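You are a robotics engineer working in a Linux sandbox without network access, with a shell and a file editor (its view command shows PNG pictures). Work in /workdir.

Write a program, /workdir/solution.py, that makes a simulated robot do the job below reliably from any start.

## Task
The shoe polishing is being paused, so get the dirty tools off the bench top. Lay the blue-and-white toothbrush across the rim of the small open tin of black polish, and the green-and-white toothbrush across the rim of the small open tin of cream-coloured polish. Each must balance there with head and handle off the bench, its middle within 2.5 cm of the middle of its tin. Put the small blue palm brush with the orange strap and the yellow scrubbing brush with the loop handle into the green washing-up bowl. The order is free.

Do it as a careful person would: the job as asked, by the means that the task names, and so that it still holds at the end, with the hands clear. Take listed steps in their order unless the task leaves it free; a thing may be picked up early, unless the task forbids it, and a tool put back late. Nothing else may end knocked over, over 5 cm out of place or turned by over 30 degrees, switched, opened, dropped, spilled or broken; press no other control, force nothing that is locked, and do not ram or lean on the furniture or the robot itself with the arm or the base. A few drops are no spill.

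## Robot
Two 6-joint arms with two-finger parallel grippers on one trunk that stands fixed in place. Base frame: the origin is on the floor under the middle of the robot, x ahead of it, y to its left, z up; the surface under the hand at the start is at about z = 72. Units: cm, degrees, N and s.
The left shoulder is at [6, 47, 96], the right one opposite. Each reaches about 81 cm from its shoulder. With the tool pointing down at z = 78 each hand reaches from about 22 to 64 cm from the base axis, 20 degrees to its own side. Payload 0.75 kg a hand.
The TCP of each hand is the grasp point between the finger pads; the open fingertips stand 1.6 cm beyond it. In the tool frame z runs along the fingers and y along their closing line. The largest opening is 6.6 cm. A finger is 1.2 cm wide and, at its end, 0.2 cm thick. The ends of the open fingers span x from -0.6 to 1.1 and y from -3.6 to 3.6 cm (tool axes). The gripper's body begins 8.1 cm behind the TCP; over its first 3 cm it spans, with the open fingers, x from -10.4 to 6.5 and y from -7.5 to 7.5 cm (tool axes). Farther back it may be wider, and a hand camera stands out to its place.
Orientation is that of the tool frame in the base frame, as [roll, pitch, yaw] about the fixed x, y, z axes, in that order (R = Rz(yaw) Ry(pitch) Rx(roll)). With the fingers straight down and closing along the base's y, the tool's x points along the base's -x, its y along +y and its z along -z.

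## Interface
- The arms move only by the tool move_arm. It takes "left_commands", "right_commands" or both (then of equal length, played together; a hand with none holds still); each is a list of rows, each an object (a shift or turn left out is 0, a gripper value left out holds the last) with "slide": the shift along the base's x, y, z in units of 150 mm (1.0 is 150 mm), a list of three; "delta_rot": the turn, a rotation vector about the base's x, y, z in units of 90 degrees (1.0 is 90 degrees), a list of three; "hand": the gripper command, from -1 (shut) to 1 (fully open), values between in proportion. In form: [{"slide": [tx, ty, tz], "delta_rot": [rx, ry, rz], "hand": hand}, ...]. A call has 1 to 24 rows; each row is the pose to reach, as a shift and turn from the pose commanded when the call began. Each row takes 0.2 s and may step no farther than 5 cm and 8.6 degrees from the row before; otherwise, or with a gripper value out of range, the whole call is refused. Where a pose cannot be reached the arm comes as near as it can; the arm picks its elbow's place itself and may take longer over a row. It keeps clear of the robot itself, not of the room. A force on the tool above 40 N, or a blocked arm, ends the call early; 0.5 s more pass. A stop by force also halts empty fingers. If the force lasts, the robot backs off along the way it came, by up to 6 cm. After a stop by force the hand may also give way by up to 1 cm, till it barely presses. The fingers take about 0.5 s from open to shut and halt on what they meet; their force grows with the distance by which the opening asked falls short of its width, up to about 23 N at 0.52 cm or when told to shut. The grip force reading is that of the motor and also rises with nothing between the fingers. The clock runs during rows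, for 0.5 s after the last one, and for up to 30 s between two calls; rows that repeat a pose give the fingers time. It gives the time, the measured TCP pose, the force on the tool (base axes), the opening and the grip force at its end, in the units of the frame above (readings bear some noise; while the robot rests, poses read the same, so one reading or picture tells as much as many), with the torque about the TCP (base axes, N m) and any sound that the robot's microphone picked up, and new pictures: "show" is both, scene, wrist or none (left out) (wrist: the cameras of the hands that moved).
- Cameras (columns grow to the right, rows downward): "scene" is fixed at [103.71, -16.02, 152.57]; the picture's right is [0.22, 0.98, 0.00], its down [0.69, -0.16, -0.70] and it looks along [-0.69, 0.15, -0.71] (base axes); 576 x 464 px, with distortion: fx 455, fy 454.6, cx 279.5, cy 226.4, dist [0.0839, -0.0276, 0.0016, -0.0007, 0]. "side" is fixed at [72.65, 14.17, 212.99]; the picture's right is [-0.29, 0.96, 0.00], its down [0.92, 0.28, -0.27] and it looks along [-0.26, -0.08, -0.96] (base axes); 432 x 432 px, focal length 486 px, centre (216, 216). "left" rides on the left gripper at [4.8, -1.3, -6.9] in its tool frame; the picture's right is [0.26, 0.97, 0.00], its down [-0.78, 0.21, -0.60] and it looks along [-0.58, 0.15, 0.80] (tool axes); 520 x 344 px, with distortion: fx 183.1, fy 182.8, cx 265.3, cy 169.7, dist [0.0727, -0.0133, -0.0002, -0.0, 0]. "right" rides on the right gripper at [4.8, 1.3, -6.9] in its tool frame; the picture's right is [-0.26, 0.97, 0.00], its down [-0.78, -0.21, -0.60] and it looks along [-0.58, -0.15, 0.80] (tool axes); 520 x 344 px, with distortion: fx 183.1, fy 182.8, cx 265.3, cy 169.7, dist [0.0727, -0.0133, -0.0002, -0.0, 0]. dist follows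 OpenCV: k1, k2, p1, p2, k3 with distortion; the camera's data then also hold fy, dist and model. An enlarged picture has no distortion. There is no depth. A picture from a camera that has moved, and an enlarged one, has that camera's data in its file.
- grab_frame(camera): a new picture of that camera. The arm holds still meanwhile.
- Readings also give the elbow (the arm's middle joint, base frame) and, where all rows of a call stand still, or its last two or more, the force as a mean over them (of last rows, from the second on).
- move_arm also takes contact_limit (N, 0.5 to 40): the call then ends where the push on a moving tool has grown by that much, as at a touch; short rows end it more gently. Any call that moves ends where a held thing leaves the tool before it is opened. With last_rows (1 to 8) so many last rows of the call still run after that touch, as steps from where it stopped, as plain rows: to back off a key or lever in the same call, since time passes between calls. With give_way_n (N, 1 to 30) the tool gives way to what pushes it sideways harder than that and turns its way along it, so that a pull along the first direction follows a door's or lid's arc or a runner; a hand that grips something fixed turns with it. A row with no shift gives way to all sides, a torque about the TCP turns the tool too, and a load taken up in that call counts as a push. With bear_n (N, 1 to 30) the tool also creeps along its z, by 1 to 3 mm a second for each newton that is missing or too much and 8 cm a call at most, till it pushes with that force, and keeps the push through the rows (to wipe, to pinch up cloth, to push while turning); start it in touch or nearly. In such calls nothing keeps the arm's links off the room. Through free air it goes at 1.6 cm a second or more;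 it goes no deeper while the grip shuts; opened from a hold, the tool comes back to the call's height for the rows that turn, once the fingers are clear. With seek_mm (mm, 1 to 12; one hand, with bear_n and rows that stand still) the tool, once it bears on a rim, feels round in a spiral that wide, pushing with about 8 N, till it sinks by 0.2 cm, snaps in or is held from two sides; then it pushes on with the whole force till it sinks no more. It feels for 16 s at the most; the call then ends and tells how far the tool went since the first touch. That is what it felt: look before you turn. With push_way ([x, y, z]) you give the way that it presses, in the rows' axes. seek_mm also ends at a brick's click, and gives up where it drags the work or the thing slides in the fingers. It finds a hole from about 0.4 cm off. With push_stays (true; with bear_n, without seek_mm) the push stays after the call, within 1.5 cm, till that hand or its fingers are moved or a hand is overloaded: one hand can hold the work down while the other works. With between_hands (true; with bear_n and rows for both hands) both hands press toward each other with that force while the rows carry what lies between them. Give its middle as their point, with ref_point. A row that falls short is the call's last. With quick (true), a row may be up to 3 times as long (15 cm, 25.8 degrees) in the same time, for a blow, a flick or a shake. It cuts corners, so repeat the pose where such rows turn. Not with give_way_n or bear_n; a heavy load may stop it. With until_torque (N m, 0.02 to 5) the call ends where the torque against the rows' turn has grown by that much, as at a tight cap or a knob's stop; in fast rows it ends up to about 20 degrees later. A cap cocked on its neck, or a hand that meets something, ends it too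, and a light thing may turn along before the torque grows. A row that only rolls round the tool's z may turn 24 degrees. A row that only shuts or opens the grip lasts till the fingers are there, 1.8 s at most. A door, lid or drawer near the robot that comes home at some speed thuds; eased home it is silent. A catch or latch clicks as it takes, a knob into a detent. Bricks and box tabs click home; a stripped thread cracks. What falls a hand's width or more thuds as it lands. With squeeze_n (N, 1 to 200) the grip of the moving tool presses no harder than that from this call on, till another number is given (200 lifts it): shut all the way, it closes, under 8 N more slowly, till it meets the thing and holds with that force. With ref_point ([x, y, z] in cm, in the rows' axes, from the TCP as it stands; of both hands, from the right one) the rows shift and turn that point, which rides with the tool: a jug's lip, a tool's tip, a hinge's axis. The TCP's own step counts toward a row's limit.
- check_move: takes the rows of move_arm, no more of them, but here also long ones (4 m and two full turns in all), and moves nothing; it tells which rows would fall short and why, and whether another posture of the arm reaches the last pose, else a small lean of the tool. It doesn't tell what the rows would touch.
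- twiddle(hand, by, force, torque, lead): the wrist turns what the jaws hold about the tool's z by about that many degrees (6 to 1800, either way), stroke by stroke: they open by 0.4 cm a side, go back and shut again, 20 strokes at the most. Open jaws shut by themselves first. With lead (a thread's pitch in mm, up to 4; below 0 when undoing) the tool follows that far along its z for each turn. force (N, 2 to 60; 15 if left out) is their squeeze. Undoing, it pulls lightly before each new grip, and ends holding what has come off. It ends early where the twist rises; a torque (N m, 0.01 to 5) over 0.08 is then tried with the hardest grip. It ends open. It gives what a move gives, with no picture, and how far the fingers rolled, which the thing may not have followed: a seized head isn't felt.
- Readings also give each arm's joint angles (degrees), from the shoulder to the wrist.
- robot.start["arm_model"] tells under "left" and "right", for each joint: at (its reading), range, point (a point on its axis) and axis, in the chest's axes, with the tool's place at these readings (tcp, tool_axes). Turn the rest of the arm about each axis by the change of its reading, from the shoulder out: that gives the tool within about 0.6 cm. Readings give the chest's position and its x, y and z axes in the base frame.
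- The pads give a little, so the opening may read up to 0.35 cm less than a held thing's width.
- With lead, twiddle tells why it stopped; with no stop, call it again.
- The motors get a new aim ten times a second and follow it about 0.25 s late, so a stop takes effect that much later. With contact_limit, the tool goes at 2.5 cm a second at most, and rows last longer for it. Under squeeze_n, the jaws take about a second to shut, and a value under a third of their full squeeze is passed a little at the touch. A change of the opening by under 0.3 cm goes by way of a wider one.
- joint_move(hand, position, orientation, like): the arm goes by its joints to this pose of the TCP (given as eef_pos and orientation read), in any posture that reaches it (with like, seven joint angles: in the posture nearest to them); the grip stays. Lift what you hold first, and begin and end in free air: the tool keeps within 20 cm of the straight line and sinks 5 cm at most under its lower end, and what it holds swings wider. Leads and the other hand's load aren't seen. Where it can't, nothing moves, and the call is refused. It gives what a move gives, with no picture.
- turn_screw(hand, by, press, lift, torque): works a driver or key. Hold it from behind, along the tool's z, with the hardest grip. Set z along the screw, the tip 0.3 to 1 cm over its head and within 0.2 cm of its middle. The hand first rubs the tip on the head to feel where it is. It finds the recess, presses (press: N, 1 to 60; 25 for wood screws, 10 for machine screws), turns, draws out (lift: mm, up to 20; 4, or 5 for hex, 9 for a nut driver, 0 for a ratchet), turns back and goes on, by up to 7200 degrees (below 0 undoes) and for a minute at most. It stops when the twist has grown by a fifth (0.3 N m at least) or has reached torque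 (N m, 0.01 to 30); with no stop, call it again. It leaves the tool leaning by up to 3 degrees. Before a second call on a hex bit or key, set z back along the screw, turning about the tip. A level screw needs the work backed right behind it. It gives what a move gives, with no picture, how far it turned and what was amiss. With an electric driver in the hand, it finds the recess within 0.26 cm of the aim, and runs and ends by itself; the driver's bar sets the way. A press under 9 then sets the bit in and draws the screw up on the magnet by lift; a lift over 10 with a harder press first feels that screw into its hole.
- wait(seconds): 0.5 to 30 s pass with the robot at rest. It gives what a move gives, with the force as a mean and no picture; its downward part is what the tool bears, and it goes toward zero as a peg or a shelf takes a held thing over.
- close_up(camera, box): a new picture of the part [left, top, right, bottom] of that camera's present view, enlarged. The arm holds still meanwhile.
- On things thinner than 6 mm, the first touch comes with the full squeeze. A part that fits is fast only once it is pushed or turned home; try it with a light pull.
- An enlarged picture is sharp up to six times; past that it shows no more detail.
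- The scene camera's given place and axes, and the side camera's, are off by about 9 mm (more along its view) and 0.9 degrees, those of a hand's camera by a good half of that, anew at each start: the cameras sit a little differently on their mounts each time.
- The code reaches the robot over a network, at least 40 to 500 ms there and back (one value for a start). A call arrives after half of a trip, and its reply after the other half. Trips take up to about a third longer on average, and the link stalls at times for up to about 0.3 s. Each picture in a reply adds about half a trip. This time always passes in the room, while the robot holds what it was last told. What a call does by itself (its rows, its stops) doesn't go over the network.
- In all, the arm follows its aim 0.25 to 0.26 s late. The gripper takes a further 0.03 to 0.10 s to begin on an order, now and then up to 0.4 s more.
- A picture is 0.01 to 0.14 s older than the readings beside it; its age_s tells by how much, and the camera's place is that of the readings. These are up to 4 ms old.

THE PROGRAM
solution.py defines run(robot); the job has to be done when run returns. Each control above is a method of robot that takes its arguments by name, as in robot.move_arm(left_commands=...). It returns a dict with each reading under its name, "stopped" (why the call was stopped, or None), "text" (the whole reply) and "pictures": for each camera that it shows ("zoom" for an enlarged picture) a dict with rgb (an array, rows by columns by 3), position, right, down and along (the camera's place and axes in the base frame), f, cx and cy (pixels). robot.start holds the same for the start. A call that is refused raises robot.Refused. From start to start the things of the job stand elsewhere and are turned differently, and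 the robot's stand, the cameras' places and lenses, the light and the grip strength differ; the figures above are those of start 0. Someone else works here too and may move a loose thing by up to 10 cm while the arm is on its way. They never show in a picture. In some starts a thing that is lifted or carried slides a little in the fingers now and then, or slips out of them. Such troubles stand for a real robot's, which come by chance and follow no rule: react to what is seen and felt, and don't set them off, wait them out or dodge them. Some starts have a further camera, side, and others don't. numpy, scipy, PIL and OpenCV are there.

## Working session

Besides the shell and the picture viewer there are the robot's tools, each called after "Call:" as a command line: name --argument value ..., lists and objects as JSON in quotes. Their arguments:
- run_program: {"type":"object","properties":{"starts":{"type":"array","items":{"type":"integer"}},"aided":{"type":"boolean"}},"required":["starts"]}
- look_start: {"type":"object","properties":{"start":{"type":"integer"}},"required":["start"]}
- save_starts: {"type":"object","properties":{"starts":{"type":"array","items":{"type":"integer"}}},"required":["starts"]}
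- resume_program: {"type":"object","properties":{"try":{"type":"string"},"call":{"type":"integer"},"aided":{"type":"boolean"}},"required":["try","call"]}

Start 0 reads:
t: 0.0
left_eef_pos: [27.57, 9.06, 105.6]
left_orientation: [179.4, -0.3, 179.9]
left_ft_force: [-0.6, 0.4, -0.3]
left_ft_torque: [-0.02, -0.02, -0.01]
left_gripper_width: 6.61
left_gripper_force: 0.0
left_joint angles: [60.4, 15.9, 0.0, 69.5, 0.0, 95.2, 60.2]
left_elbow: [12.83, 34.79, 123.24]
right_eef_pos: [27.63, -8.85, 108.2]
right_orientation: [-179.4, -0.3, -180.0]
right_ft_force: [-0.6, 0.7, 1.1]
right_ft_torque: [-0.03, -0.01, -0.01]
right_gripper_width: 6.59
right_gripper_force: 0.0
right_joint angles: [60.4, 17.2, 0.0, 62.8, 0.0, 100.7, 60.4]
right_elbow: [13.29, -34.24, 122.91]
chest position: [0.01, -0.01, 95.96]
chest axes: [[1.0, 0.0, 0.0], [0.0, 1.0, 0.0], [0.0, 0.0, 1.0]]
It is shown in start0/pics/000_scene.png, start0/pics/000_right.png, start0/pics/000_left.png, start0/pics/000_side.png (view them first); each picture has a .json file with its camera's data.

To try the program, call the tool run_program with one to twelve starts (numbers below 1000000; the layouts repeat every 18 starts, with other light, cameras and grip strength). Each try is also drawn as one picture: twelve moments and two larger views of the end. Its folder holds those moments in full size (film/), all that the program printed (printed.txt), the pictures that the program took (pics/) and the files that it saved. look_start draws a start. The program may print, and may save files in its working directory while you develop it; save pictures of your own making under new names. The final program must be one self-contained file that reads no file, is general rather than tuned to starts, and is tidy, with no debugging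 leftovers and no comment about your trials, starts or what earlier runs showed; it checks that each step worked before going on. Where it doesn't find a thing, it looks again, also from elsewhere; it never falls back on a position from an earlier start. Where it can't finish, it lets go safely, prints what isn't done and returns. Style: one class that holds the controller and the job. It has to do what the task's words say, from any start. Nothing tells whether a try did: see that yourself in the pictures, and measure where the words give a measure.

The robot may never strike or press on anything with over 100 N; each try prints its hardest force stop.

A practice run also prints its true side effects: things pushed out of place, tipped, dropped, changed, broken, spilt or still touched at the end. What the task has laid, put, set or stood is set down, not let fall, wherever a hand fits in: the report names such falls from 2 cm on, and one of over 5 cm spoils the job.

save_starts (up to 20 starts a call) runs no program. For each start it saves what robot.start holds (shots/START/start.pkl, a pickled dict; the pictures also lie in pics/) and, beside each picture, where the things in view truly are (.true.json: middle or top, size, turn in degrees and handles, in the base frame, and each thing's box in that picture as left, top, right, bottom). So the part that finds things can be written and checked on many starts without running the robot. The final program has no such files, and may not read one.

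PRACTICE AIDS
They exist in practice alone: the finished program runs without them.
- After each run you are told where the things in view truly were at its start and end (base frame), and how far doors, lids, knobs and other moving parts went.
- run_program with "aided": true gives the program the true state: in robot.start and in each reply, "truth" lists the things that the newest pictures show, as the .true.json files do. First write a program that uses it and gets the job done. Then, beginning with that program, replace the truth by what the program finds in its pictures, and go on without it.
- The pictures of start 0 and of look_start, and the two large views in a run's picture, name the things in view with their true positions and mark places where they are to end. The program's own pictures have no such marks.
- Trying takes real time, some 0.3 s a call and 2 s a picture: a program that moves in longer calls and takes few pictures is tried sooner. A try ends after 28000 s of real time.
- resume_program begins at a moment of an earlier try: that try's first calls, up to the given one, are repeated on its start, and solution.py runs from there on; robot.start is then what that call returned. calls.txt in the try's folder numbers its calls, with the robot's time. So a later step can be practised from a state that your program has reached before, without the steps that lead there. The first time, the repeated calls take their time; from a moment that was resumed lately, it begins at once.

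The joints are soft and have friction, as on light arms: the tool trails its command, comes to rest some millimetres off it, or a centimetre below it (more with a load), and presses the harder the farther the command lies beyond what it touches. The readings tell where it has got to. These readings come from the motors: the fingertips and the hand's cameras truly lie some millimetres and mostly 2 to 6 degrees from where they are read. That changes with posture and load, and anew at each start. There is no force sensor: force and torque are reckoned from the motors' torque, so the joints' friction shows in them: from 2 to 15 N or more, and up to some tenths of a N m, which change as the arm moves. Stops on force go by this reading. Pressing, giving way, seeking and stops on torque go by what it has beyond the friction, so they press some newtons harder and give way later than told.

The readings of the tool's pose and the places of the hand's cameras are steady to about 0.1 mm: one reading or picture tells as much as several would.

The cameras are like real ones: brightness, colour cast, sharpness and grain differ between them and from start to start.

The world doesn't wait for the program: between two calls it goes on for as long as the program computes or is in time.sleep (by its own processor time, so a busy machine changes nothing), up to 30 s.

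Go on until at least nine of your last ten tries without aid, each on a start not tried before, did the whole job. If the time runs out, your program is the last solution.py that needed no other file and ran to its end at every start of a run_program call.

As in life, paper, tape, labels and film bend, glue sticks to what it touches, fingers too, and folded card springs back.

```bash
cd /workdir; ls -laR . | head -50; cat start0/pics/*.json; nproc; free -g; python3 -c "import cv2, numpy, scipy; print(cv2.__version__, numpy.__version__, scipy.__version__)"; pip list 2>/dev/null
```

```text
.:
total 16
drwxr-xr-x  4 agent agent 4096 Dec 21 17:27 .
drwxr-xr-x 22 root  root  4096 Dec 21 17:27 ..
drwxr-xr-x  2 agent agent 4096 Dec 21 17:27 pics
drwxr-xr-x  3 agent agent 4096 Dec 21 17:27 start0

./pics:
total 8
drwxr-xr-x 2 agent agent 4096 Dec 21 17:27 .
drwxr-xr-x 4 agent agent 4096 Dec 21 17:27 ..

./start0:
total 12
drwxr-xr-x 3 agent agent 4096 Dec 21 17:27 .
drwxr-xr-x 4 agent agent 4096 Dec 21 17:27 ..
drwxr-xr-x 2 agent agent 4096 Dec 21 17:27 pics

./start0/pics:
total 1156
drwxr-xr-x 2 agent agent   4096 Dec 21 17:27 .
drwxr-xr-x 3 agent agent   4096 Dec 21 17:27 ..
-rw-r--r-- 1 agent agent    269 Jan  1  1970 000_left.json
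-rw-r--r-- 1 agent agent 242895 Jan  1  1970 000_left.png
-rw-r--r-- 1 agent agent    274 Jan  1  1970 000_right.json
-rw-r--r-- 1 agent agent 237428 Jan  1  1970 000_right.png
-rw-r--r-- 1 agent agent    276 Jan  1  1970 000_scene.json
-rw-r--r-- 1 agent agent 359470 Jan  1  1970 000_scene.png
-rw-r--r-- 1 agent agent    193 Jan  1  1970 000_side.json
-rw-r--r-- 1 agent agent 314628 Jan  1  1970 000_side.png
{"position": [22.82, 7.73, 112.52], "right": [-0.2555, 0.9668, 0.012], "down": [0.7781, 0.1982, 0.596], "along": [0.5738, 0.1616, -0.8029], "f": 183.1, "cx": 265.3, "cy": 169.7, "fy": 182.8, "dist": [0.0727, -0.0133, -0.0002, -0.0, 0], "model": "radial", "age_s": 0.03}{"position": [22.91, -7.47, 115.06], "right": [0.2544, 0.967, -0.0092], "down": [0.7782, -0.1991, 0.5957], "along": [0.5743, -0.1588, -0.8031], "f": 183.1, "cx": 265.3, "cy": 169.7, "fy": 182.8, "dist": [0.0727, -0.0133, -0.0002, -0.0, 0], "model": "radial", "age_s": 0.024}{"position": [103.71, -16.02, 152.57], "right": [0.2197, 0.9756, 0.0], "down": [0.6922, -0.1559, -0.7047], "along": [-0.6875, 0.1548, -0.7095], "f": 455.0, "cx": 279.5, "cy": 226.4, "fy": 454.6, "dist": [0.0839, -0.0276, 0.0016, -0.0007, 0], "model": "radial", "age_s": 0.102}{"position": [72.65, 14.17, 212.99], "right": [-0.29, 0.957, 0.0], "down": [0.9219, 0.2794, -0.2684], "along": [-0.2568, -0.0778, -0.9633], "f": 485.8, "cx": 216.0, "cy": 216.0, "age_s": 0.059}2
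               total        used        free      shared  buff/cache   available
Mem:               3           0           3           0           0           3
Swap:              0           0           0
4.12.0 2.3.5 1.16.1
```

View /workdir/start0/pics/000_scene.png

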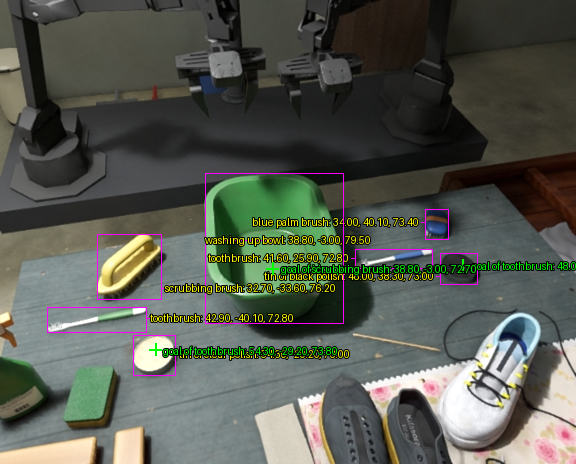

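View /workdir/start0/pics/000_side.png

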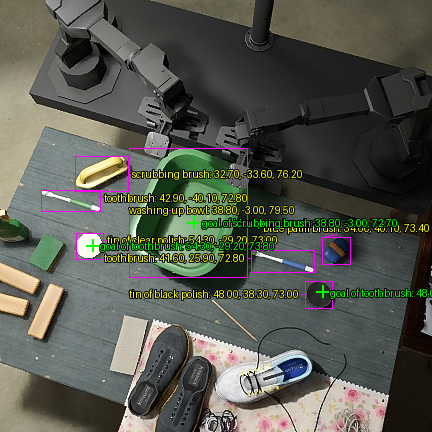

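View /workdir/start0/pics/000_left.png

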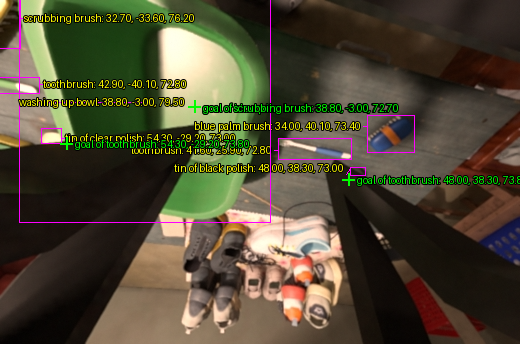

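View /workdir/start0/pics/000_right.png

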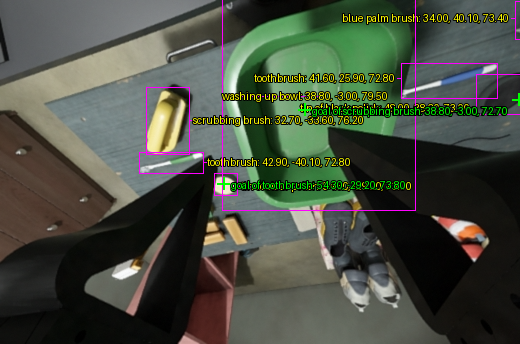

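Call:
save_starts --starts '[0,1,2,3,4,5,6,7,8,9,10,11,12,13,14,15,16,17]'

```text
shots/0: start.pkl, pics/000_scene.true.json, pics/000_right.true.json, pics/000_left.true.json, pics/000_side.true.json
shots/1: start.pkl, pics/000_scene.true.json, pics/000_right.true.json, pics/000_left.true.json, pics/000_side.true.json
shots/2: start.pkl, pics/000_scene.true.json, pics/000_right.true.json, pics/000_left.true.json, pics/000_side.true.json
shots/3: start.pkl, pics/000_scene.true.json, pics/000_right.true.json, pics/000_left.true.json, pics/000_side.true.json
shots/4: start.pkl, pics/000_scene.true.json, pics/000_right.true.json, pics/000_left.true.json, pics/000_side.true.json
shots/5: start.pkl, pics/000_scene.true.json, pics/000_right.true.json, pics/000_left.true.json, pics/000_side.true.json
shots/6: start.pkl, pics/000_scene.true.json, pics/000_right.true.json, pics/000_left.true.json, pics/000_side.true.json
shots/7: start.pkl, pics/000_scene.true.json, pics/000_right.true.json, pics/000_left.true.json, pics/000_side.true.json
shots/8: start.pkl, pics/000_scene.true.json, pics/000_right.true.json, pics/000_left.true.json, pics/000_side.true.json
shots/9: start.pkl, pics/000_scene.true.json, pics/000_right.true.json, pics/000_left.true.json, pics/000_side.true.json
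shots/10: start.pkl, pics/000_scene.true.json, pics/000_right.true.json, pics/000_left.true.json, pics/000_side.true.json
shots/11: start.pkl, pics/000_scene.true.json, pics/000_right.true.json, pics/000_left.true.json, pics/000_side.true.json
shots/12: start.pkl, pics/000_scene.true.json, pics/000_right.true.json, pics/000_left.true.json, pics/000_side.true.json
shots/13: start.pkl, pics/000_scene.true.json, pics/000_right.true.json, pics/000_left.true.json, pics/000_side.true.json
shots/14: start.pkl, pics/000_scene.true.json, pics/000_right.true.json, pics/000_left.true.json, pics/000_side.true.json
shots/15: start.pkl, pics/000_scene.true.json, pics/000_right.true.json, pics/000_left.true.json, pics/000_side.true.json
shots/16: start.pkl, pics/000_scene.true.json, pics/000_right.true.json, pics/000_left.true.json, pics/000_side.true.json
shots/17: start.pkl, pics/000_scene.true.json, pics/000_right.true.json, pics/000_left.true.json, pics/000_side.true.json
```

```bash
cd /workdir; ls -R shots/0; cat shots/0/pics/000_scene.true.json; echo; python3 -c "
import pickle
s=pickle.load(open('shots/0/start.pkl','rb'))
for k,v in s.items():
    if k=='pictures':
        for c,p in v.items(): print(c,{kk:(vv if kk!='rgb' else vv.shape) for kk,vv in p.items()})
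    else: print(k,':',v)
"
```

```text
shots/0:
pics
start.pkl

shots/0/pics:
000_left.json
000_left.png
000_left.true.json
000_right.json
000_right.png
000_right.true.json
000_scene.json
000_scene.png
000_scene.true.json
000_side.json
000_side.png
000_side.true.json
{"time_s": 0.0, "things": [{"name": "toothbrush", "centre": [41.6, 25.9, 72.8], "size": [19.0, 1.5, 1.7], "yaw": -90.0, "tilt": 0, "foot_top_z": [72.0, 73.7], "handles": [[41.6, 29.7, 72.4]], "box": [355, 249, 432, 268]}, {"name": "tin of black polish", "centre": [48.0, 38.3, 73.0], "size": [7.4, 7.4, 2.0], "yaw": 102.0, "tilt": 0, "foot_top_z": [72.0, 74.0], "box": [440, 253, 477, 284]}, {"name": "toothbrush", "centre": [42.9, -40.1, 72.8], "size": [19.0, 1.5, 1.7], "yaw": -90.0, "tilt": 0, "foot_top_z": [72.0, 73.7], "handles": [[42.9, -36.3, 72.4]], "box": [47, 307, 146, 332]}, {"name": "tin of clear polish", "centre": [54.3, -29.2, 73.0], "size": [7.4, 7.4, 2.0], "yaw": -44.0, "tilt": 0, "foot_top_z": [72.0, 74.0], "box": [133, 335, 175, 375]}, {"name": "blue palm brush", "centre": [34.0, 40.1, 73.4], "size": [8.2, 5.0, 2.9], "yaw": -28.0, "tilt": 0, "foot_top_z": [72.0, 74.9], "box": [425, 209, 448, 239]}, {"name": "washing up bowl", "centre": [38.8, -3.0, 79.5], "size": [34.0, 26.0, 15.0], "yaw": 175.0, "tilt": 0, "foot_top_z": [72.0, 87.0], "box": [205, 173, 343, 323]}, {"name": "scrubbing brush", "centre": [32.7, -33.6, 76.2], "size": [16.3, 6.3, 8.4], "yaw": -47.0, "tilt": 0, "foot_top_z": [72.0, 80.4], "handles": [[32.0, -32.9, 79.5]], "box": [97, 234, 161, 299]}]}
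stopped : None
text : t: 0.0
left_eef_pos: [27.57, 9.06, 105.6]
left_orientation: [179.4, -0.3, 179.9]
left_ft_force: [-0.6, 0.4, -0.3]
left_ft_torque: [-0.02, -0.02, -0.01]
left_gripper_width: 6.61
left_gripper_force: 0.0
left_joint angles: [60.4, 15.9, 0.0, 69.5, 0.0, 95.2, 60.2]
left_elbow: [12.83, 34.79, 123.24]
right_eef_pos: [27.63, -8.85, 108.2]
right_orientation: [-179.4, -0.3, -180.0]
right_ft_force: [-0.6, 0.7, 1.1]
right_ft_torque: [-0.03, -0.01, -0.01]
right_gripper_width: 6.59
right_gripper_force: 0.0
right_joint angles: [60.4, 17.2, 0.0, 62.8, 0.0, 100.7, 60.4]
right_elbow: [13.29, -34.24, 122.91]
chest position: [0.01, -0.01, 95.96]
chest axes: [[1.0, 0.0, 0.0], [0.0, 1.0, 0.0], [0.0, 0.0, 1.0]]
t : 0.0
left_eef_pos : [27.57, 9.06, 105.6]
left_orientation : [179.4, -0.3, 179.9]
left_ft_force : [-0.6, 0.4, -0.3]
left_ft_torque : [-0.02, -0.02, -0.01]
left_gripper_width : 6.61
left_gripper_force : 0.0
left_joint angles : [60.4, 15.9, 0.0, 69.5, 0.0, 95.2, 60.2]
left_elbow : [12.83, 34.79, 123.24]
right_eef_pos : [27.63, -8.85, 108.2]
right_orientation : [-179.4, -0.3, -180.0]
right_ft_force : [-0.6, 0.7, 1.1]
right_ft_torque : [-0.03, -0.01, -0.01]
right_gripper_width : 6.59
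right_gripper_force : 0.0
right_joint angles : [60.4, 17.2, 0.0, 62.8, 0.0, 100.7, 60.4]
right_elbow : [13.29, -34.24, 122.91]
chest position : [0.01, -0.01, 95.96]
chest axes : [[1.0, 0.0, 0.0], [0.0, 1.0, 0.0], [0.0, 0.0, 1.0]]
scene {'position': array([103.71, -16.02, 152.57]), 'right': array([0.2197, 0.9756, 0.    ]), 'down': array([ 0.6922, -0.1559, -0.7047]), 'along': array([-0.6875,  0.1548, -0.7095]), 'f': 455.0, 'cx': 279.5, 'cy': 226.4, 'fy': 454.6, 'dist': array([ 0.0839, -0.0276,  0.0016, -0.0007,  0.    ]), 'model': 'radial', 'age_s': 0.102, 'rgb': (464, 576, 3)}
right {'position': array([ 22.91,  -7.47, 115.06]), 'right': array([ 0.2544,  0.967 , -0.0092]), 'down': array([ 0.7782, -0.1991,  0.5957]), 'along': array([ 0.5743, -0.1588, -0.8031]), 'f': 183.1, 'cx': 265.3, 'cy': 169.7, 'fy': 182.8, 'dist': array([ 0.0727, -0.0133, -0.0002, -0.    ,  0.    ]), 'model': 'radial', 'age_s': 0.024, 'rgb': (344, 520, 3)}
left {'position': array([ 22.82,   7.73, 112.52]), 'right': array([-0.2555,  0.9668,  0.012 ]), 'down': array([0.7781, 0.1982, 0.596 ]), 'along': array([ 0.5738,  0.1616, -0.8029]), 'f': 183.1, 'cx': 265.3, 'cy': 169.7, 'fy': 182.8, 'dist': array([ 0.0727, -0.0133, -0.0002, -0.    ,  0.    ]), 'model': 'radial', 'age_s': 0.03, 'rgb': (344, 520, 3)}
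side {'position': array([ 72.65,  14.17, 212.99]), 'right': array([-0.29 ,  0.957,  0.   ]), 'down': array([ 0.9219,  0.2794, -0.2684]), 'along': array([-0.2568, -0.0778, -0.9633]), 'f': 485.8, 'cx': 216.0, 'cy': 216.0, 'age_s': 0.059, 'rgb': (432, 432, 3)}
arm_model : {'left': {'at': [60.38, 15.94, 0.0, 69.54, 0.01, 95.2, 60.23], 'range': [[-175.0, 175.0], [-104.0, 70.0], [0.0, 0.0], [2.0, 178.0], [-175.0, 175.0], [-105.0, 126.0], [-175.0, 175.0]], 'point': [[6.0, 47.0, -4.8], [6.0, 47.0, 0.0], [6.0, 47.0, 0.0], [12.9, 34.86, 27.21], [22.76, 17.53, 28.79], [27.68, 8.86, 29.58], [27.62, 8.97, 19.1]], 'axis': [[0.0, 0.0, -1.0], [0.8693, 0.4943, 0.0], [0.0, 0.0, 0.0], [0.8693, 0.4943, 0.0], [-0.4928, 0.8666, -0.0788], [0.8693, 0.4943, -0.0002], [0.006, -0.0102, 0.9999]], 'slides': [False, False, False, False, False, False, False], 'tcp': [27.57, 9.07, 9.6], 'tool_axes': [[-1.0, 0.0018, 0.0053], [0.0019, 0.9999, 0.0102], [-0.0053, 0.0102, -0.9999]]}, 'right': {'at': [60.45, 17.15, 0.0, 62.78, -0.01, 100.72, 60.38], 'range': [[-175.0, 175.0], [-104.0, 70.0], [0.0, 0.0], [2.0, 178.0], [-175.0, 175.0], [-105.0, 126.0], [-175.0, 175.0]], 'point': [[6.0, -47.0, -4.81], [6.0, -47.0, 0.0], [6.0, -47.0, 0.0], [13.17, -34.35, 26.91], [22.88, -17.22, 30.41], [27.74, -8.66, 32.15], [27.68, -8.76, 21.68]], 'axis': [[0.0, 0.0, 1.0], [-0.8699, 0.4932, 0.0], [0.0, 0.0, 0.0], [-0.8699, 0.4932, 0.0], [0.4856, 0.8565, 0.1748], [-0.8699, 0.4932, -0.0001], [-0.0056, -0.01, -0.9999]], 'slides': [False, False, False, False, False, False, False], 'tcp': [27.63, -8.86, 12.18], 'tool_axes': [[-1.0, -0.0004, 0.0048], [-0.0005, 1.0, -0.01], [-0.0048, -0.01, -0.9999]]}}
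```

```bash
cd /workdir; mkdir -p dev; cat > dev/mont.py <<'E'
import pickle, numpy as np, cv2
for cam in ['scene']:
  for g in range(3):
    ims=[]
    for i in range(g*6,g*6+6):
        s=pickle.load(open(f'shots/{i}/start.pkl','rb'))
        im=s['pictures'][cam]['rgb'][:,:,::-1].copy()
        cv2.putText(im,str(i),(5,25),0,1,(0,255,255),2)
        ims.append(im)
    cv2.imwrite(f'dev/m_{cam}{g}.png',np.vstack([np.hstack(ims[:3]),np.hstack(ims[3:])]))
E
python3 dev/mont.py
```

```text
(no output)
```

View /workdir/dev/m_scene0.png

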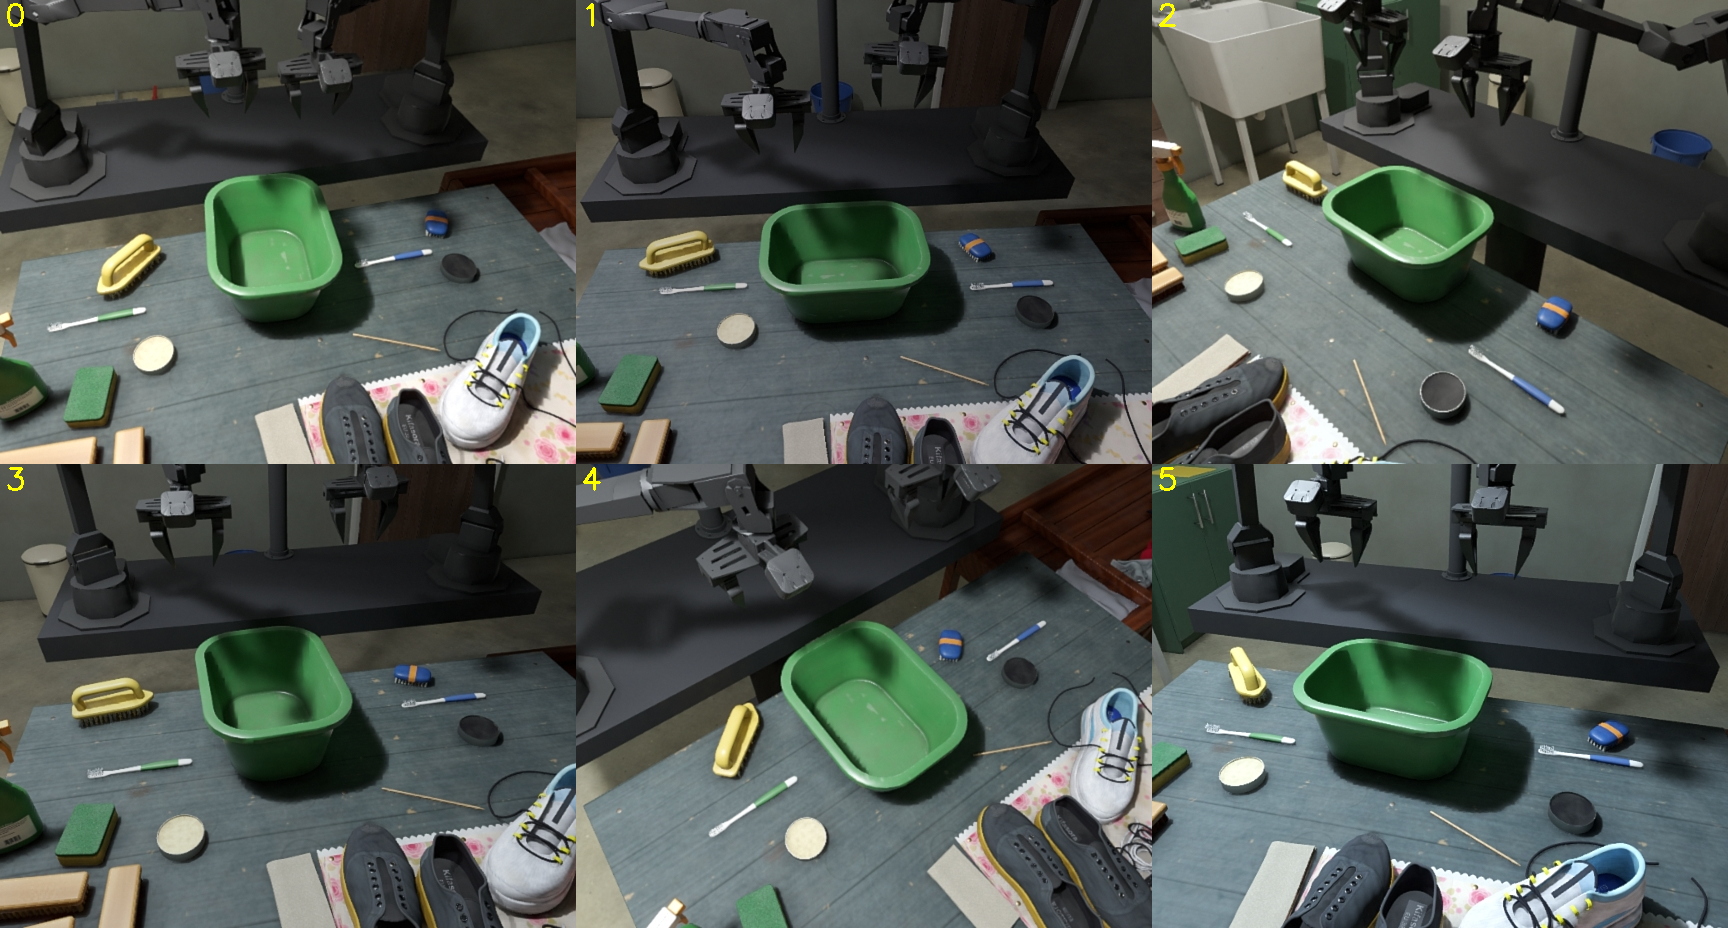

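View /workdir/dev/m_scene1.png

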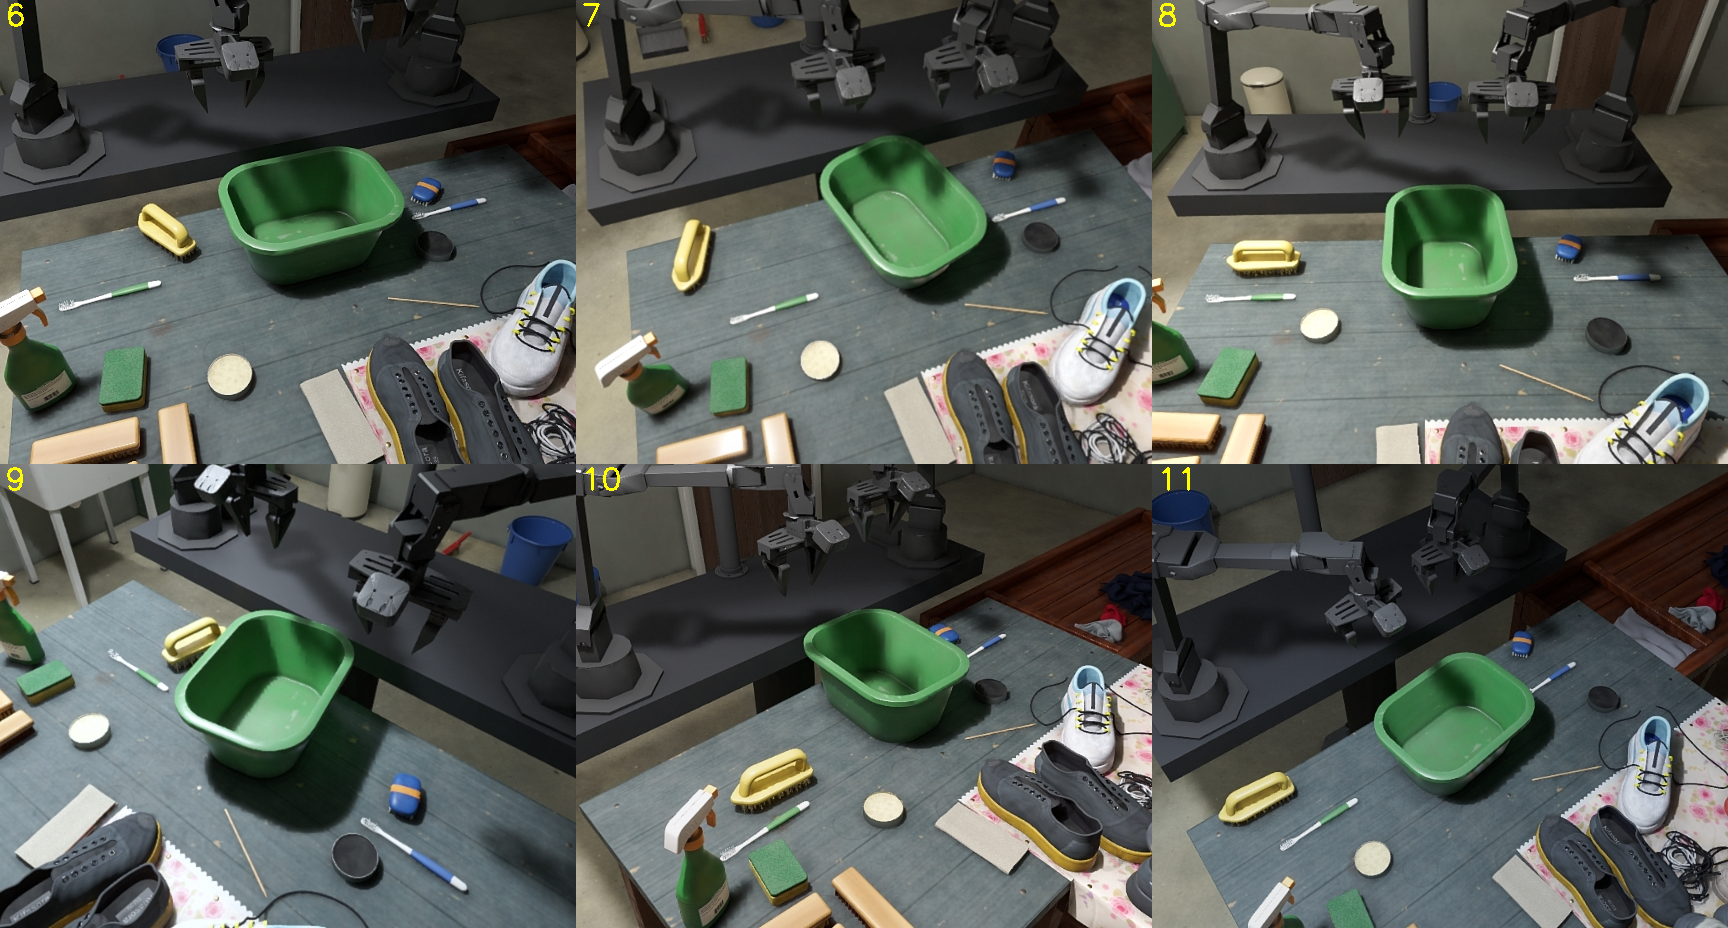

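View /workdir/dev/m_scene2.png

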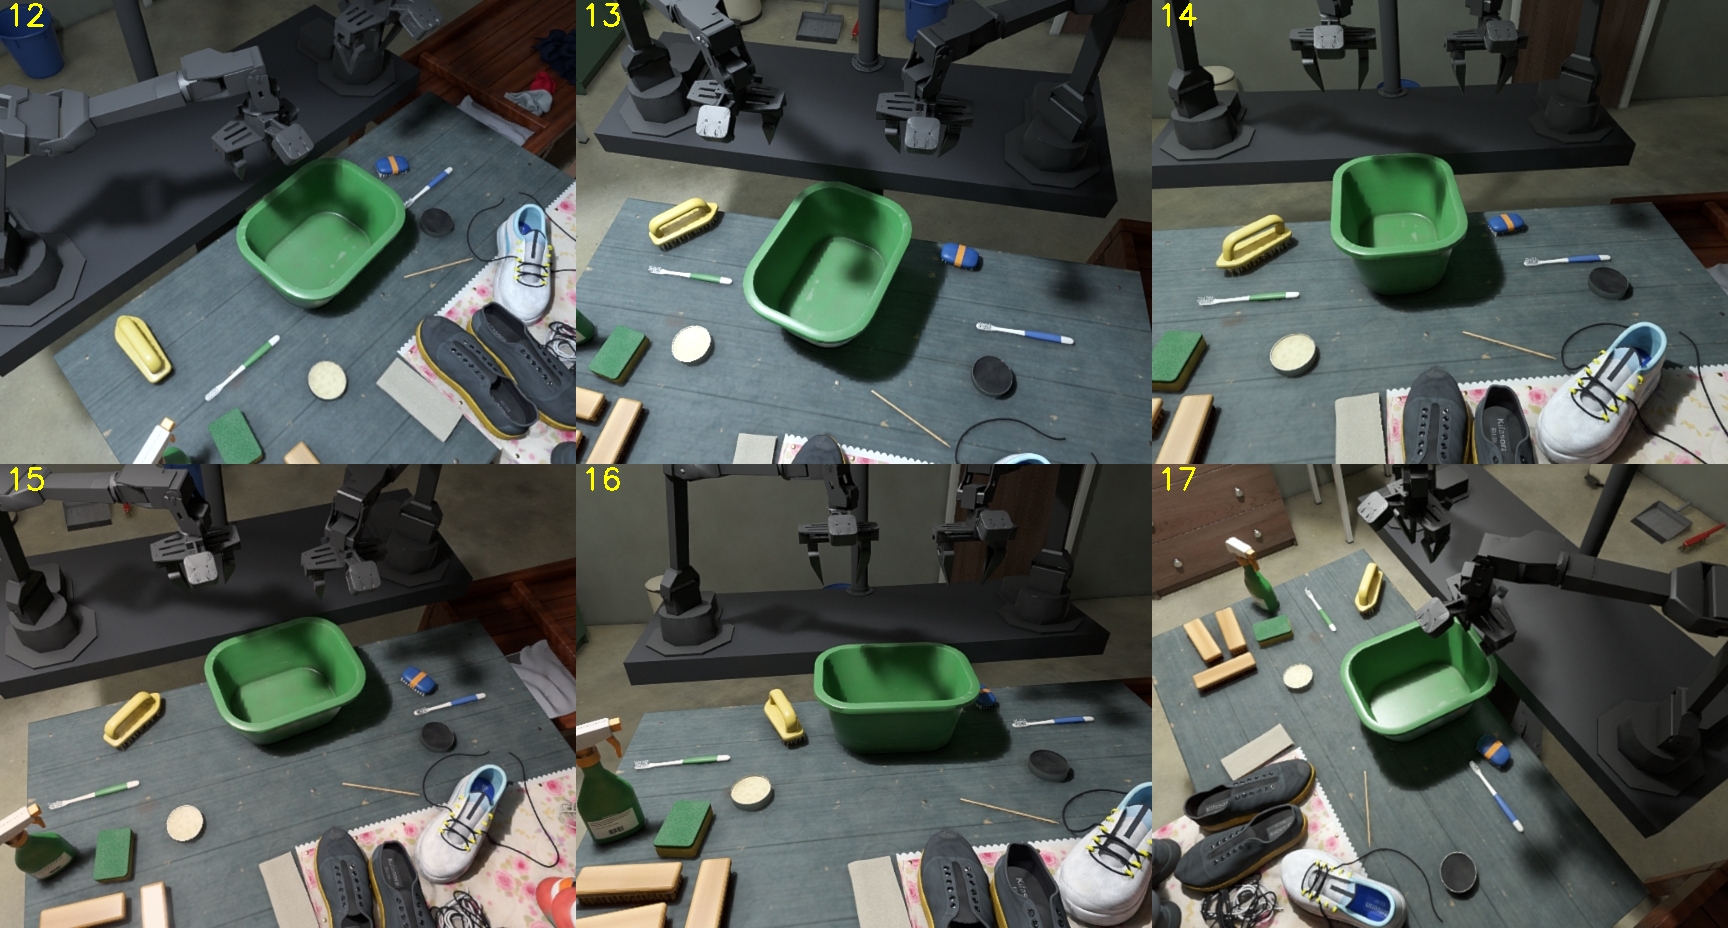

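```bash
cd /workdir; python3 -c "
import pickle,json
for i in range(18):
    s=pickle.load(open(f'shots/{i}/start.pkl','rb'))
    t=json.load(open(f'shots/{i}/pics/000_scene.true.json'))
    print(i,s['left_eef_pos'],s['right_eef_pos'],s['chest position'],s['pictures']['scene']['position'],list(s['pictures']))
    for x in t['things']: print('   ',x['name'][:18].ljust(18),x['centre'],x['size'],x['yaw'],x['tilt'],x['foot_top_z'][0])
"
```

```text
0 [27.57, 9.06, 105.6] [27.63, -8.85, 108.2] [0.01, -0.01, 95.96] [103.71 -16.02 152.57] ['scene', 'right', 'left', 'side']
    toothbrush         [41.6, 25.9, 72.8] [19.0, 1.5, 1.7] -90.0 0 72.0
    tin of black polis [48.0, 38.3, 73.0] [7.4, 7.4, 2.0] 102.0 0 72.0
    toothbrush         [42.9, -40.1, 72.8] [19.0, 1.5, 1.7] -90.0 0 72.0
    tin of clear polis [54.3, -29.2, 73.0] [7.4, 7.4, 2.0] -44.0 0 72.0
    blue palm brush    [34.0, 40.1, 73.4] [8.2, 5.0, 2.9] -28.0 0 72.0
    washing up bowl    [38.8, -3.0, 79.5] [34.0, 26.0, 15.0] 175.0 0 72.0
    scrubbing brush    [32.7, -33.6, 76.2] [16.3, 6.3, 8.4] -47.0 0 72.0
1 [26.22, 12.53, 110.27] [33.1, -12.64, 105.57] [-0.0, -0.0, 96.01] [106.36  -3.12 148.67] ['scene', 'right', 'left', 'side']
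    toothbrush         [42.2, 37.9, 72.8] [19.0, 1.5, 1.7] -90.0 0 72.0
    tin of black polis [50.3, 39.6, 73.0] [7.4, 7.4, 2.0] 113.0 0 72.0
    toothbrush         [37.5, -31.5, 72.8] [19.0, 1.5, 1.7] -90.0 0 72.0
    tin of clear polis [50.1, -22.8, 73.0] [7.4, 7.4, 2.0] 165.0 0 72.0
    blue palm brush    [30.2, 32.8, 73.4] [8.2, 5.0, 2.9] 24.0 0 72.0
    washing up bowl    [40.0, 0.0, 79.5] [34.0, 26.0, 15.0] -90.0 0 72.0
    scrubbing brush    [29.0, -38.4, 76.2] [16.3, 6.3, 8.4] -72.0 0 72.0
2 [28.38, 6.14, 108.57] [28.99, -20.43, 111.43] [0.01, -0.02, 95.98] [ 94.02  50.13 141.77] ['scene', 'right', 'left', 'side']
    toothbrush         [48.2, 28.6, 72.8] [19.0, 1.5, 1.7] -90.0 0 72.0
    tin of black polis [58.8, 21.6, 73.0] [7.4, 7.4, 2.0] 86.0 0 72.0
    toothbrush         [51.5, -40.2, 72.8] [19.0, 1.5, 1.7] -90.0 0 72.0
    tin of clear polis [65.9, -26.3, 73.0] [7.4, 7.4, 2.0] 106.0 0 72.0
    blue palm brush    [31.4, 27.0, 73.4] [8.2, 5.0, 2.9] -176.0 0 72.0
    washing up bowl    [37.5, -6.1, 79.5] [34.0, 26.0, 15.0] -92.0 0 72.0
    scrubbing brush    [34.7, -47.8, 76.2] [16.3, 6.3, 8.4] -91.0 0 72.0
3 [27.75, 8.33, 105.57] [34.47, -23.73, 105.68] [0.01, -0.0, 96.0] [117.26 -20.58 138.16] ['scene', 'right', 'left', 'side']
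    toothbrush         [41.9, 26.2, 72.8] [19.0, 1.5, 1.7] -90.0 0 72.0
    tin of black polis [52.9, 28.1, 73.0] [7.4, 7.4, 2.0] 63.0 0 72.0
    toothbrush         [50.9, -38.1, 72.8] [19.0, 1.5, 1.7] -90.0 0 72.0
    tin of clear polis [68.1, -30.5, 73.0] [7.4, 7.4, 2.0] -8.0 0 72.0
    blue palm brush    [33.0, 22.4, 73.4] [8.2, 5.0, 2.9] 64.0 0 72.0
    washing up bowl    [45.0, -12.6, 79.5] [34.0, 26.0, 15.0] 3.0 0 72.0
    scrubbing brush    [33.2, -44.3, 76.2] [16.3, 6.3, 8.4] 100.0 0 72.0Traceback (most recent call last):
  File "<string>", line 7, in <module>
    for x in t['things']: print('   ',x['name'][:18].ljust(18),x['centre'],x['size'],x['yaw'],x['tilt'],x['foot_top_z'][0])
                                                                           ~^^^^^^^^
KeyError: 'size'
```

```bash
cd /workdir; python3 -c "
import pickle,json
for i in range(18):
    s=pickle.load(open(f'shots/{i}/start.pkl','rb'))
    T={}
    for c in s['pictures']:
      t=json.load(open(f'shots/{i}/pics/000_{c}.true.json'))
      for x in t['things']:
        if 'size' not in x: 
            if c=='scene' and i==4: print(x)
            continue
        T[(x['name'],x['centre'][1]>0 if x['name']=='toothbrush' else 0)]=x
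    print(i,s['left_eef_pos'],s['right_eef_pos'],s['pictures']['scene']['position'],len(s['pictures']),set(x['foot_top_z'][0] for x in T.values()))
    print('   ',' | '.join(k[0][:3]+k[0][7:10]+' %.0f,%.0f y%.0f'%(x['centre'][0],x['centre'][1],x['yaw']) for k,x in sorted(T.items())), set(tuple(x['size']) for x in T.values()) if i in(0,5,17) else '')
"
```

```text
0 [27.57, 9.06, 105.6] [27.63, -8.85, 108.2] [103.71 -16.02 152.57] 4 {72.0}
    blulm  34,40 y-28 | scrng  33,-34 y-47 | tinbla 48,38 y102 | tincle 54,-29 y-44 | tooush 43,-40 y-90 | tooush 42,26 y-90 | was up 39,-3 y175 {(19.0, 1.5, 1.7), (34.0, 26.0, 15.0), (16.3, 6.3, 8.4), (8.2, 5.0, 2.9), (7.4, 7.4, 2.0)}
1 [26.22, 12.53, 110.27] [33.1, -12.64, 105.57] [106.36  -3.12 148.67] 4 {72.0}
    blulm  30,33 y24 | scrng  29,-38 y-72 | tinbla 50,40 y113 | tincle 50,-23 y165 | tooush 38,-32 y-90 | tooush 42,38 y-90 | was up 40,0 y-90 
2 [28.38, 6.14, 108.57] [28.99, -20.43, 111.43] [ 94.02  50.13 141.77] 4 {72.0}
    blulm  31,27 y-176 | scrng  35,-48 y-91 | tinbla 59,22 y86 | tincle 66,-26 y106 | tooush 52,-40 y-90 | tooush 48,29 y-90 | was up 38,-6 y-92 
3 [27.75, 8.33, 105.57] [34.47, -23.73, 105.68] [117.26 -20.58 138.16] 4 {72.0}
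    blulm  33,22 y64 | scrng  33,-44 y100 | tinbla 53,28 y63 | tincle 68,-30 y-8 | tooush 51,-38 y-90 | tooush 42,26 y-90 | was up 45,-13 y3 
4 [29.99, 18.78, 111.59] [27.37, -9.59, 108.58] [ 77.01 -29.89 163.81] 4 {72.0}
    blulm  35,29 y136 | scrng  28,-23 y133 | tinbla 50,37 y68 | tincle 53,-22 y-173 | tooush 42,-27 y-90 | tooush 43,44 y-90 | was up 42,1 y-179 
5 [31.8, 15.65, 105.57] [32.99, -13.02, 105.6] [113.    20.67 134.22] 4 {72.0}
    bamlac 62,18 y65 | blulm  32,40 y-43 | scrng  32,-38 y44 | tinbla 54,33 y97 | tincle 58,-25 y-96 | tooush 47,-30 y-90 | tooush 39,36 y-90 | was up 42,-1 y84 {(19.0, 1.5, 1.7), (34.0, 26.0, 15.0), (17.0, 0.4, 0.4), (16.3, 6.3, 8.4), (8.2, 5.0, 2.9), (7.4, 7.4, 2.0)}
6 [31.46, 16.39, 110.59] [32.93, -12.98, 105.64] [107.15 -28.64 150.13] 4 {72.0}
    blulm  34,32 y-55 | scrng  29,-28 y-151 | tinbla 50,25 y-149 | tincle 65,-23 y-32 | tooush 41,-41 y-90 | tooush 40,35 y-90 | was up 40,0 y-90 
7 [32.34, 14.54, 105.57] [27.98, -7.51, 105.52] [ 89.96 -22.83 162.45] 4 {72.0}
    bamlac 62,18 y65 | blulm  27,35 y147 | scrng  30,-43 y-22 | tinbla 49,32 y2 | tincle 61,-23 y101 | tooush 47,-29 y-90 | tooush 41,35 y-90 | was up 38,2 y15 
8 [31.24, 16.79, 105.61] [28.08, -7.36, 105.53] [107.37   2.8  148.57] 4 {72.0}
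    blulm  28,35 y151 | scrng  32,-36 y-91 | tinbla 53,36 y-59 | tincle 49,-21 y-65 | tooush 41,-37 y-90 | tooush 37,44 y-90 | was up 37,6 y-179 
9 [37.01, 24.73, 105.66] [27.8, -8.32, 105.6] [ 89.61  45.17 151.7 ] 4 {72.0}
    bamlac 62,18 y65 | blulm  37,33 y20 | scrng  32,-23 y168 | tinbla 52,32 y114 | tincle 62,-22 y163 | tooush 45,-29 y-90 | tooush 45,39 y-90 | was up 38,3 y-168 
10 [27.9, 8.03, 107.89] [31.37, -16.46, 105.65] [116.34 -79.71 159.65] 4 {72.0}
    blulm  29,31 y171 | scrng  44,-35 y-99 | tinbla 52,21 y-49 | tincle 62,-22 y26 | tooush 51,-41 y-90 | tooush 39,35 y-90 | was up 38,-0 y178 
11 [28.29, 6.59, 105.54] [31.73, -15.86, 105.66] [105.45 -55.99 190.04] 4 {72.0}
    blulm  31,32 y-50 | scrng  31,-48 y-96 | tinbla 57,35 y-51 | tincle 57,-35 y178 | tooush 43,-39 y-90 | tooush 44,29 y-90 | was up 46,-4 y96 
12 [29.1, 20.26, 114.14] [28.4, -5.55, 105.49] [ 74.71 -40.2  169.81] 4 {72.0}
    blulm  30,37 y59 | scrng  29,-38 y179 | tinbla 49,31 y-99 | tincle 58,-15 y-6 | tooush 45,-25 y-90 | tooush 41,39 y-90 | was up 37,4 y95 
13 [30.95, 17.37, 105.67] [33.16, -12.44, 105.56] [ 91.23  16.77 164.98] 4 {72.0}
    blulm  31,30 y81 | scrng  34,-34 y137 | tinbla 57,37 y-128 | tincle 61,-22 y171 | tooush 46,-29 y-90 | tooush 47,44 y-90 | was up 43,3 y-15 
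14 [30.87, 17.36, 105.67] [27.34, -9.6, 105.55] [115.01  -1.85 141.1 ] 4 {72.0}
    blulm  34,24 y102 | scrng  39,-32 y-50 | tinbla 54,41 y146 | tincle 66,-20 y-128 | tooush 51,-31 y-90 | tooush 47,35 y-90 | was up 40,-1 y-178 
15 [32.31, 14.54, 105.64] [27.13, -10.41, 108.69] [ 93.51 -15.4  170.  ] 4 {72.0}
    bamlac 62,18 y65 | blulm  38,38 y-153 | scrng  30,-32 y129 | tinbla 54,35 y-11 | tincle 58,-26 y95 | tooush 45,-43 y-90 | tooush 46,43 y-90 | was up 34,3 y96 
16 [31.8, 15.71, 105.6] [27.43, -9.39, 105.56] [115.19 -15.47 136.78] 4 {72.0}
    blulm  28,25 y10 | scrng  32,-24 y-161 | tinbla 52,30 y1 | tincle 53,-30 y128 | tooush 42,-44 y-90 | tooush 38,38 y-90 | was up 35,1 y-94 
17 [31.13, 16.92, 105.65] [28.37, -6.11, 108.92] [ 63.23  52.36 167.07] 4 {72.0}
    blulm  30,28 y103 | scrng  31,-32 y46 | tinbla 53,45 y-166 | tincle 61,-17 y156 | tooush 46,-36 y-90 | tooush 36,36 y-90 | was up 37,6 y174 {(19.0, 1.5, 1.7), (34.0, 26.0, 15.0), (16.3, 6.3, 8.4), (8.2, 5.0, 2.9), (7.4, 7.4, 2.0)}
```

```bash
cd /workdir; cat > dev/base.py <<'E'
import numpy as np, pickle, time, cv2
from scipy.spatial.transform import Rotation as Rot
LOG=[]
def keep(tag,r):
    LOG.append((tag,r)); return r
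def dump(): pickle.dump(LOG,open('log.pkl','wb'))
DOWN=np.diag([-1.,1,-1])
def ori(yaw=0,lean=0):
    return Rot.from_euler('z',yaw,degrees=True).as_matrix()@Rot.from_euler('y',-lean,degrees=True).as_matrix()@DOWN
class X:
    def __init__(s,robot):
        s.r=robot; s.last=robot.start; keep('start',robot.start)
    def pose(s,h):
        return np.array(s.last[h+'_eef_pos'],float),Rot.from_euler('xyz',s.last[h+'_orientation'],degrees=True).as_matrix()
    def go(s,h,p,R=None,grip=None,show='none',step=3.0,tag='',hold=0,**kw):
        p0,R0=s.pose(h)
        d=np.array(p,float)-p0
        w=np.zeros(3) if R is None else Rot.from_matrix(R@R0.T).as_rotvec(degrees=True)
        n=int(max(1,np.ceil(np.linalg.norm(d)/step),np.ceil(np.linalg.norm(w)/8)))
        rows=[]
        for i in list(range(1,n+1))+[n]*hold:
            row={'slide':list(d*i/n/15),'delta_rot':list(w*i/n/90)}
            if grip is not None: row['hand']=grip
            rows.append(row)
        s.last=keep(tag or 'go',s.r.move_arm(**{h+'_commands':rows},show=show,**kw))
        p1,R1=s.pose(h)
        print(tag,h,'t',s.last['t'],'err',np.round(p1-p,2),'rot',None if R is None else np.round(Rot.from_matrix(R1@R.T).as_rotvec(degrees=True),1),'F',s.last[h+'_ft_force'],'w',s.last[h+'_gripper_width'],s.last[h+'_gripper_force'],s.last['stopped'])
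        return s.last
def truth(r,name,side=None):
    for t in r['truth']:
        if name in t['name'] and 'centre' in t and (side is None or t['centre'][1]*side>0): return t
E
cat dev/base.py > solution.py; cat >> solution.py <<'E'
def run(robot):
    x=X(robot); S=robot.start
    print(S['truth'])
    T={n:truth(S,*a) for n,a in dict(gt=('toothbrush',-1),bt=('toothbrush',1),ct=('clear',),kt=('black',),palm=('palm',),scrub=('scrub',),bowl=('bowl',)).items()}
    import json
    boxes=[[40,280,150,360],[420,200,456,245],[90,225,170,305],[195,165,355,330],[170,30,290,130],[430,245,490,295],[125,325,185,385]]
    for b in boxes:
        r=keep('zoom',robot.close_up(camera='scene',box=b))
    print({k:v for k,v in r.items() if k not in('pictures','truth')}, {k:(v if k!='rgb' else v.shape) for k,v in r['pictures']['zoom'].items()})
    for h,n,yaw in (('right','gt',-90),('left','bt',90)):
        c=np.array(T[n]['centre'])
        R=ori(yaw)
        for z in (100,88,80,76):
            p=np.array([c[0],c[1],z])
            x.go(h,p,R,tag=f'{n}{z}')
            x.go(h,p,R,tag=f'{n}{z}b',show='wrist')
        keep('zoom',robot.close_up(camera=h,box=[160,60,400,260]))
        keep('scene',robot.grab_frame(camera='scene'))
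        x.go(h,[c[0],c[1],72],R,grip=0,contact_limit=4,tag='touch')
        print(x.last['text'])
        p,_=x.pose(h)
        x.go(h,p,None,grip=-1,hold=3,tag='shut',show='wrist')
        x.go(h,p+[0,0,8],None,tag='lift',show='both')
        keep('zoom',robot.close_up(camera=h,box=[160,60,400,260]))
    dump()
E
```

```text
(no output)
```

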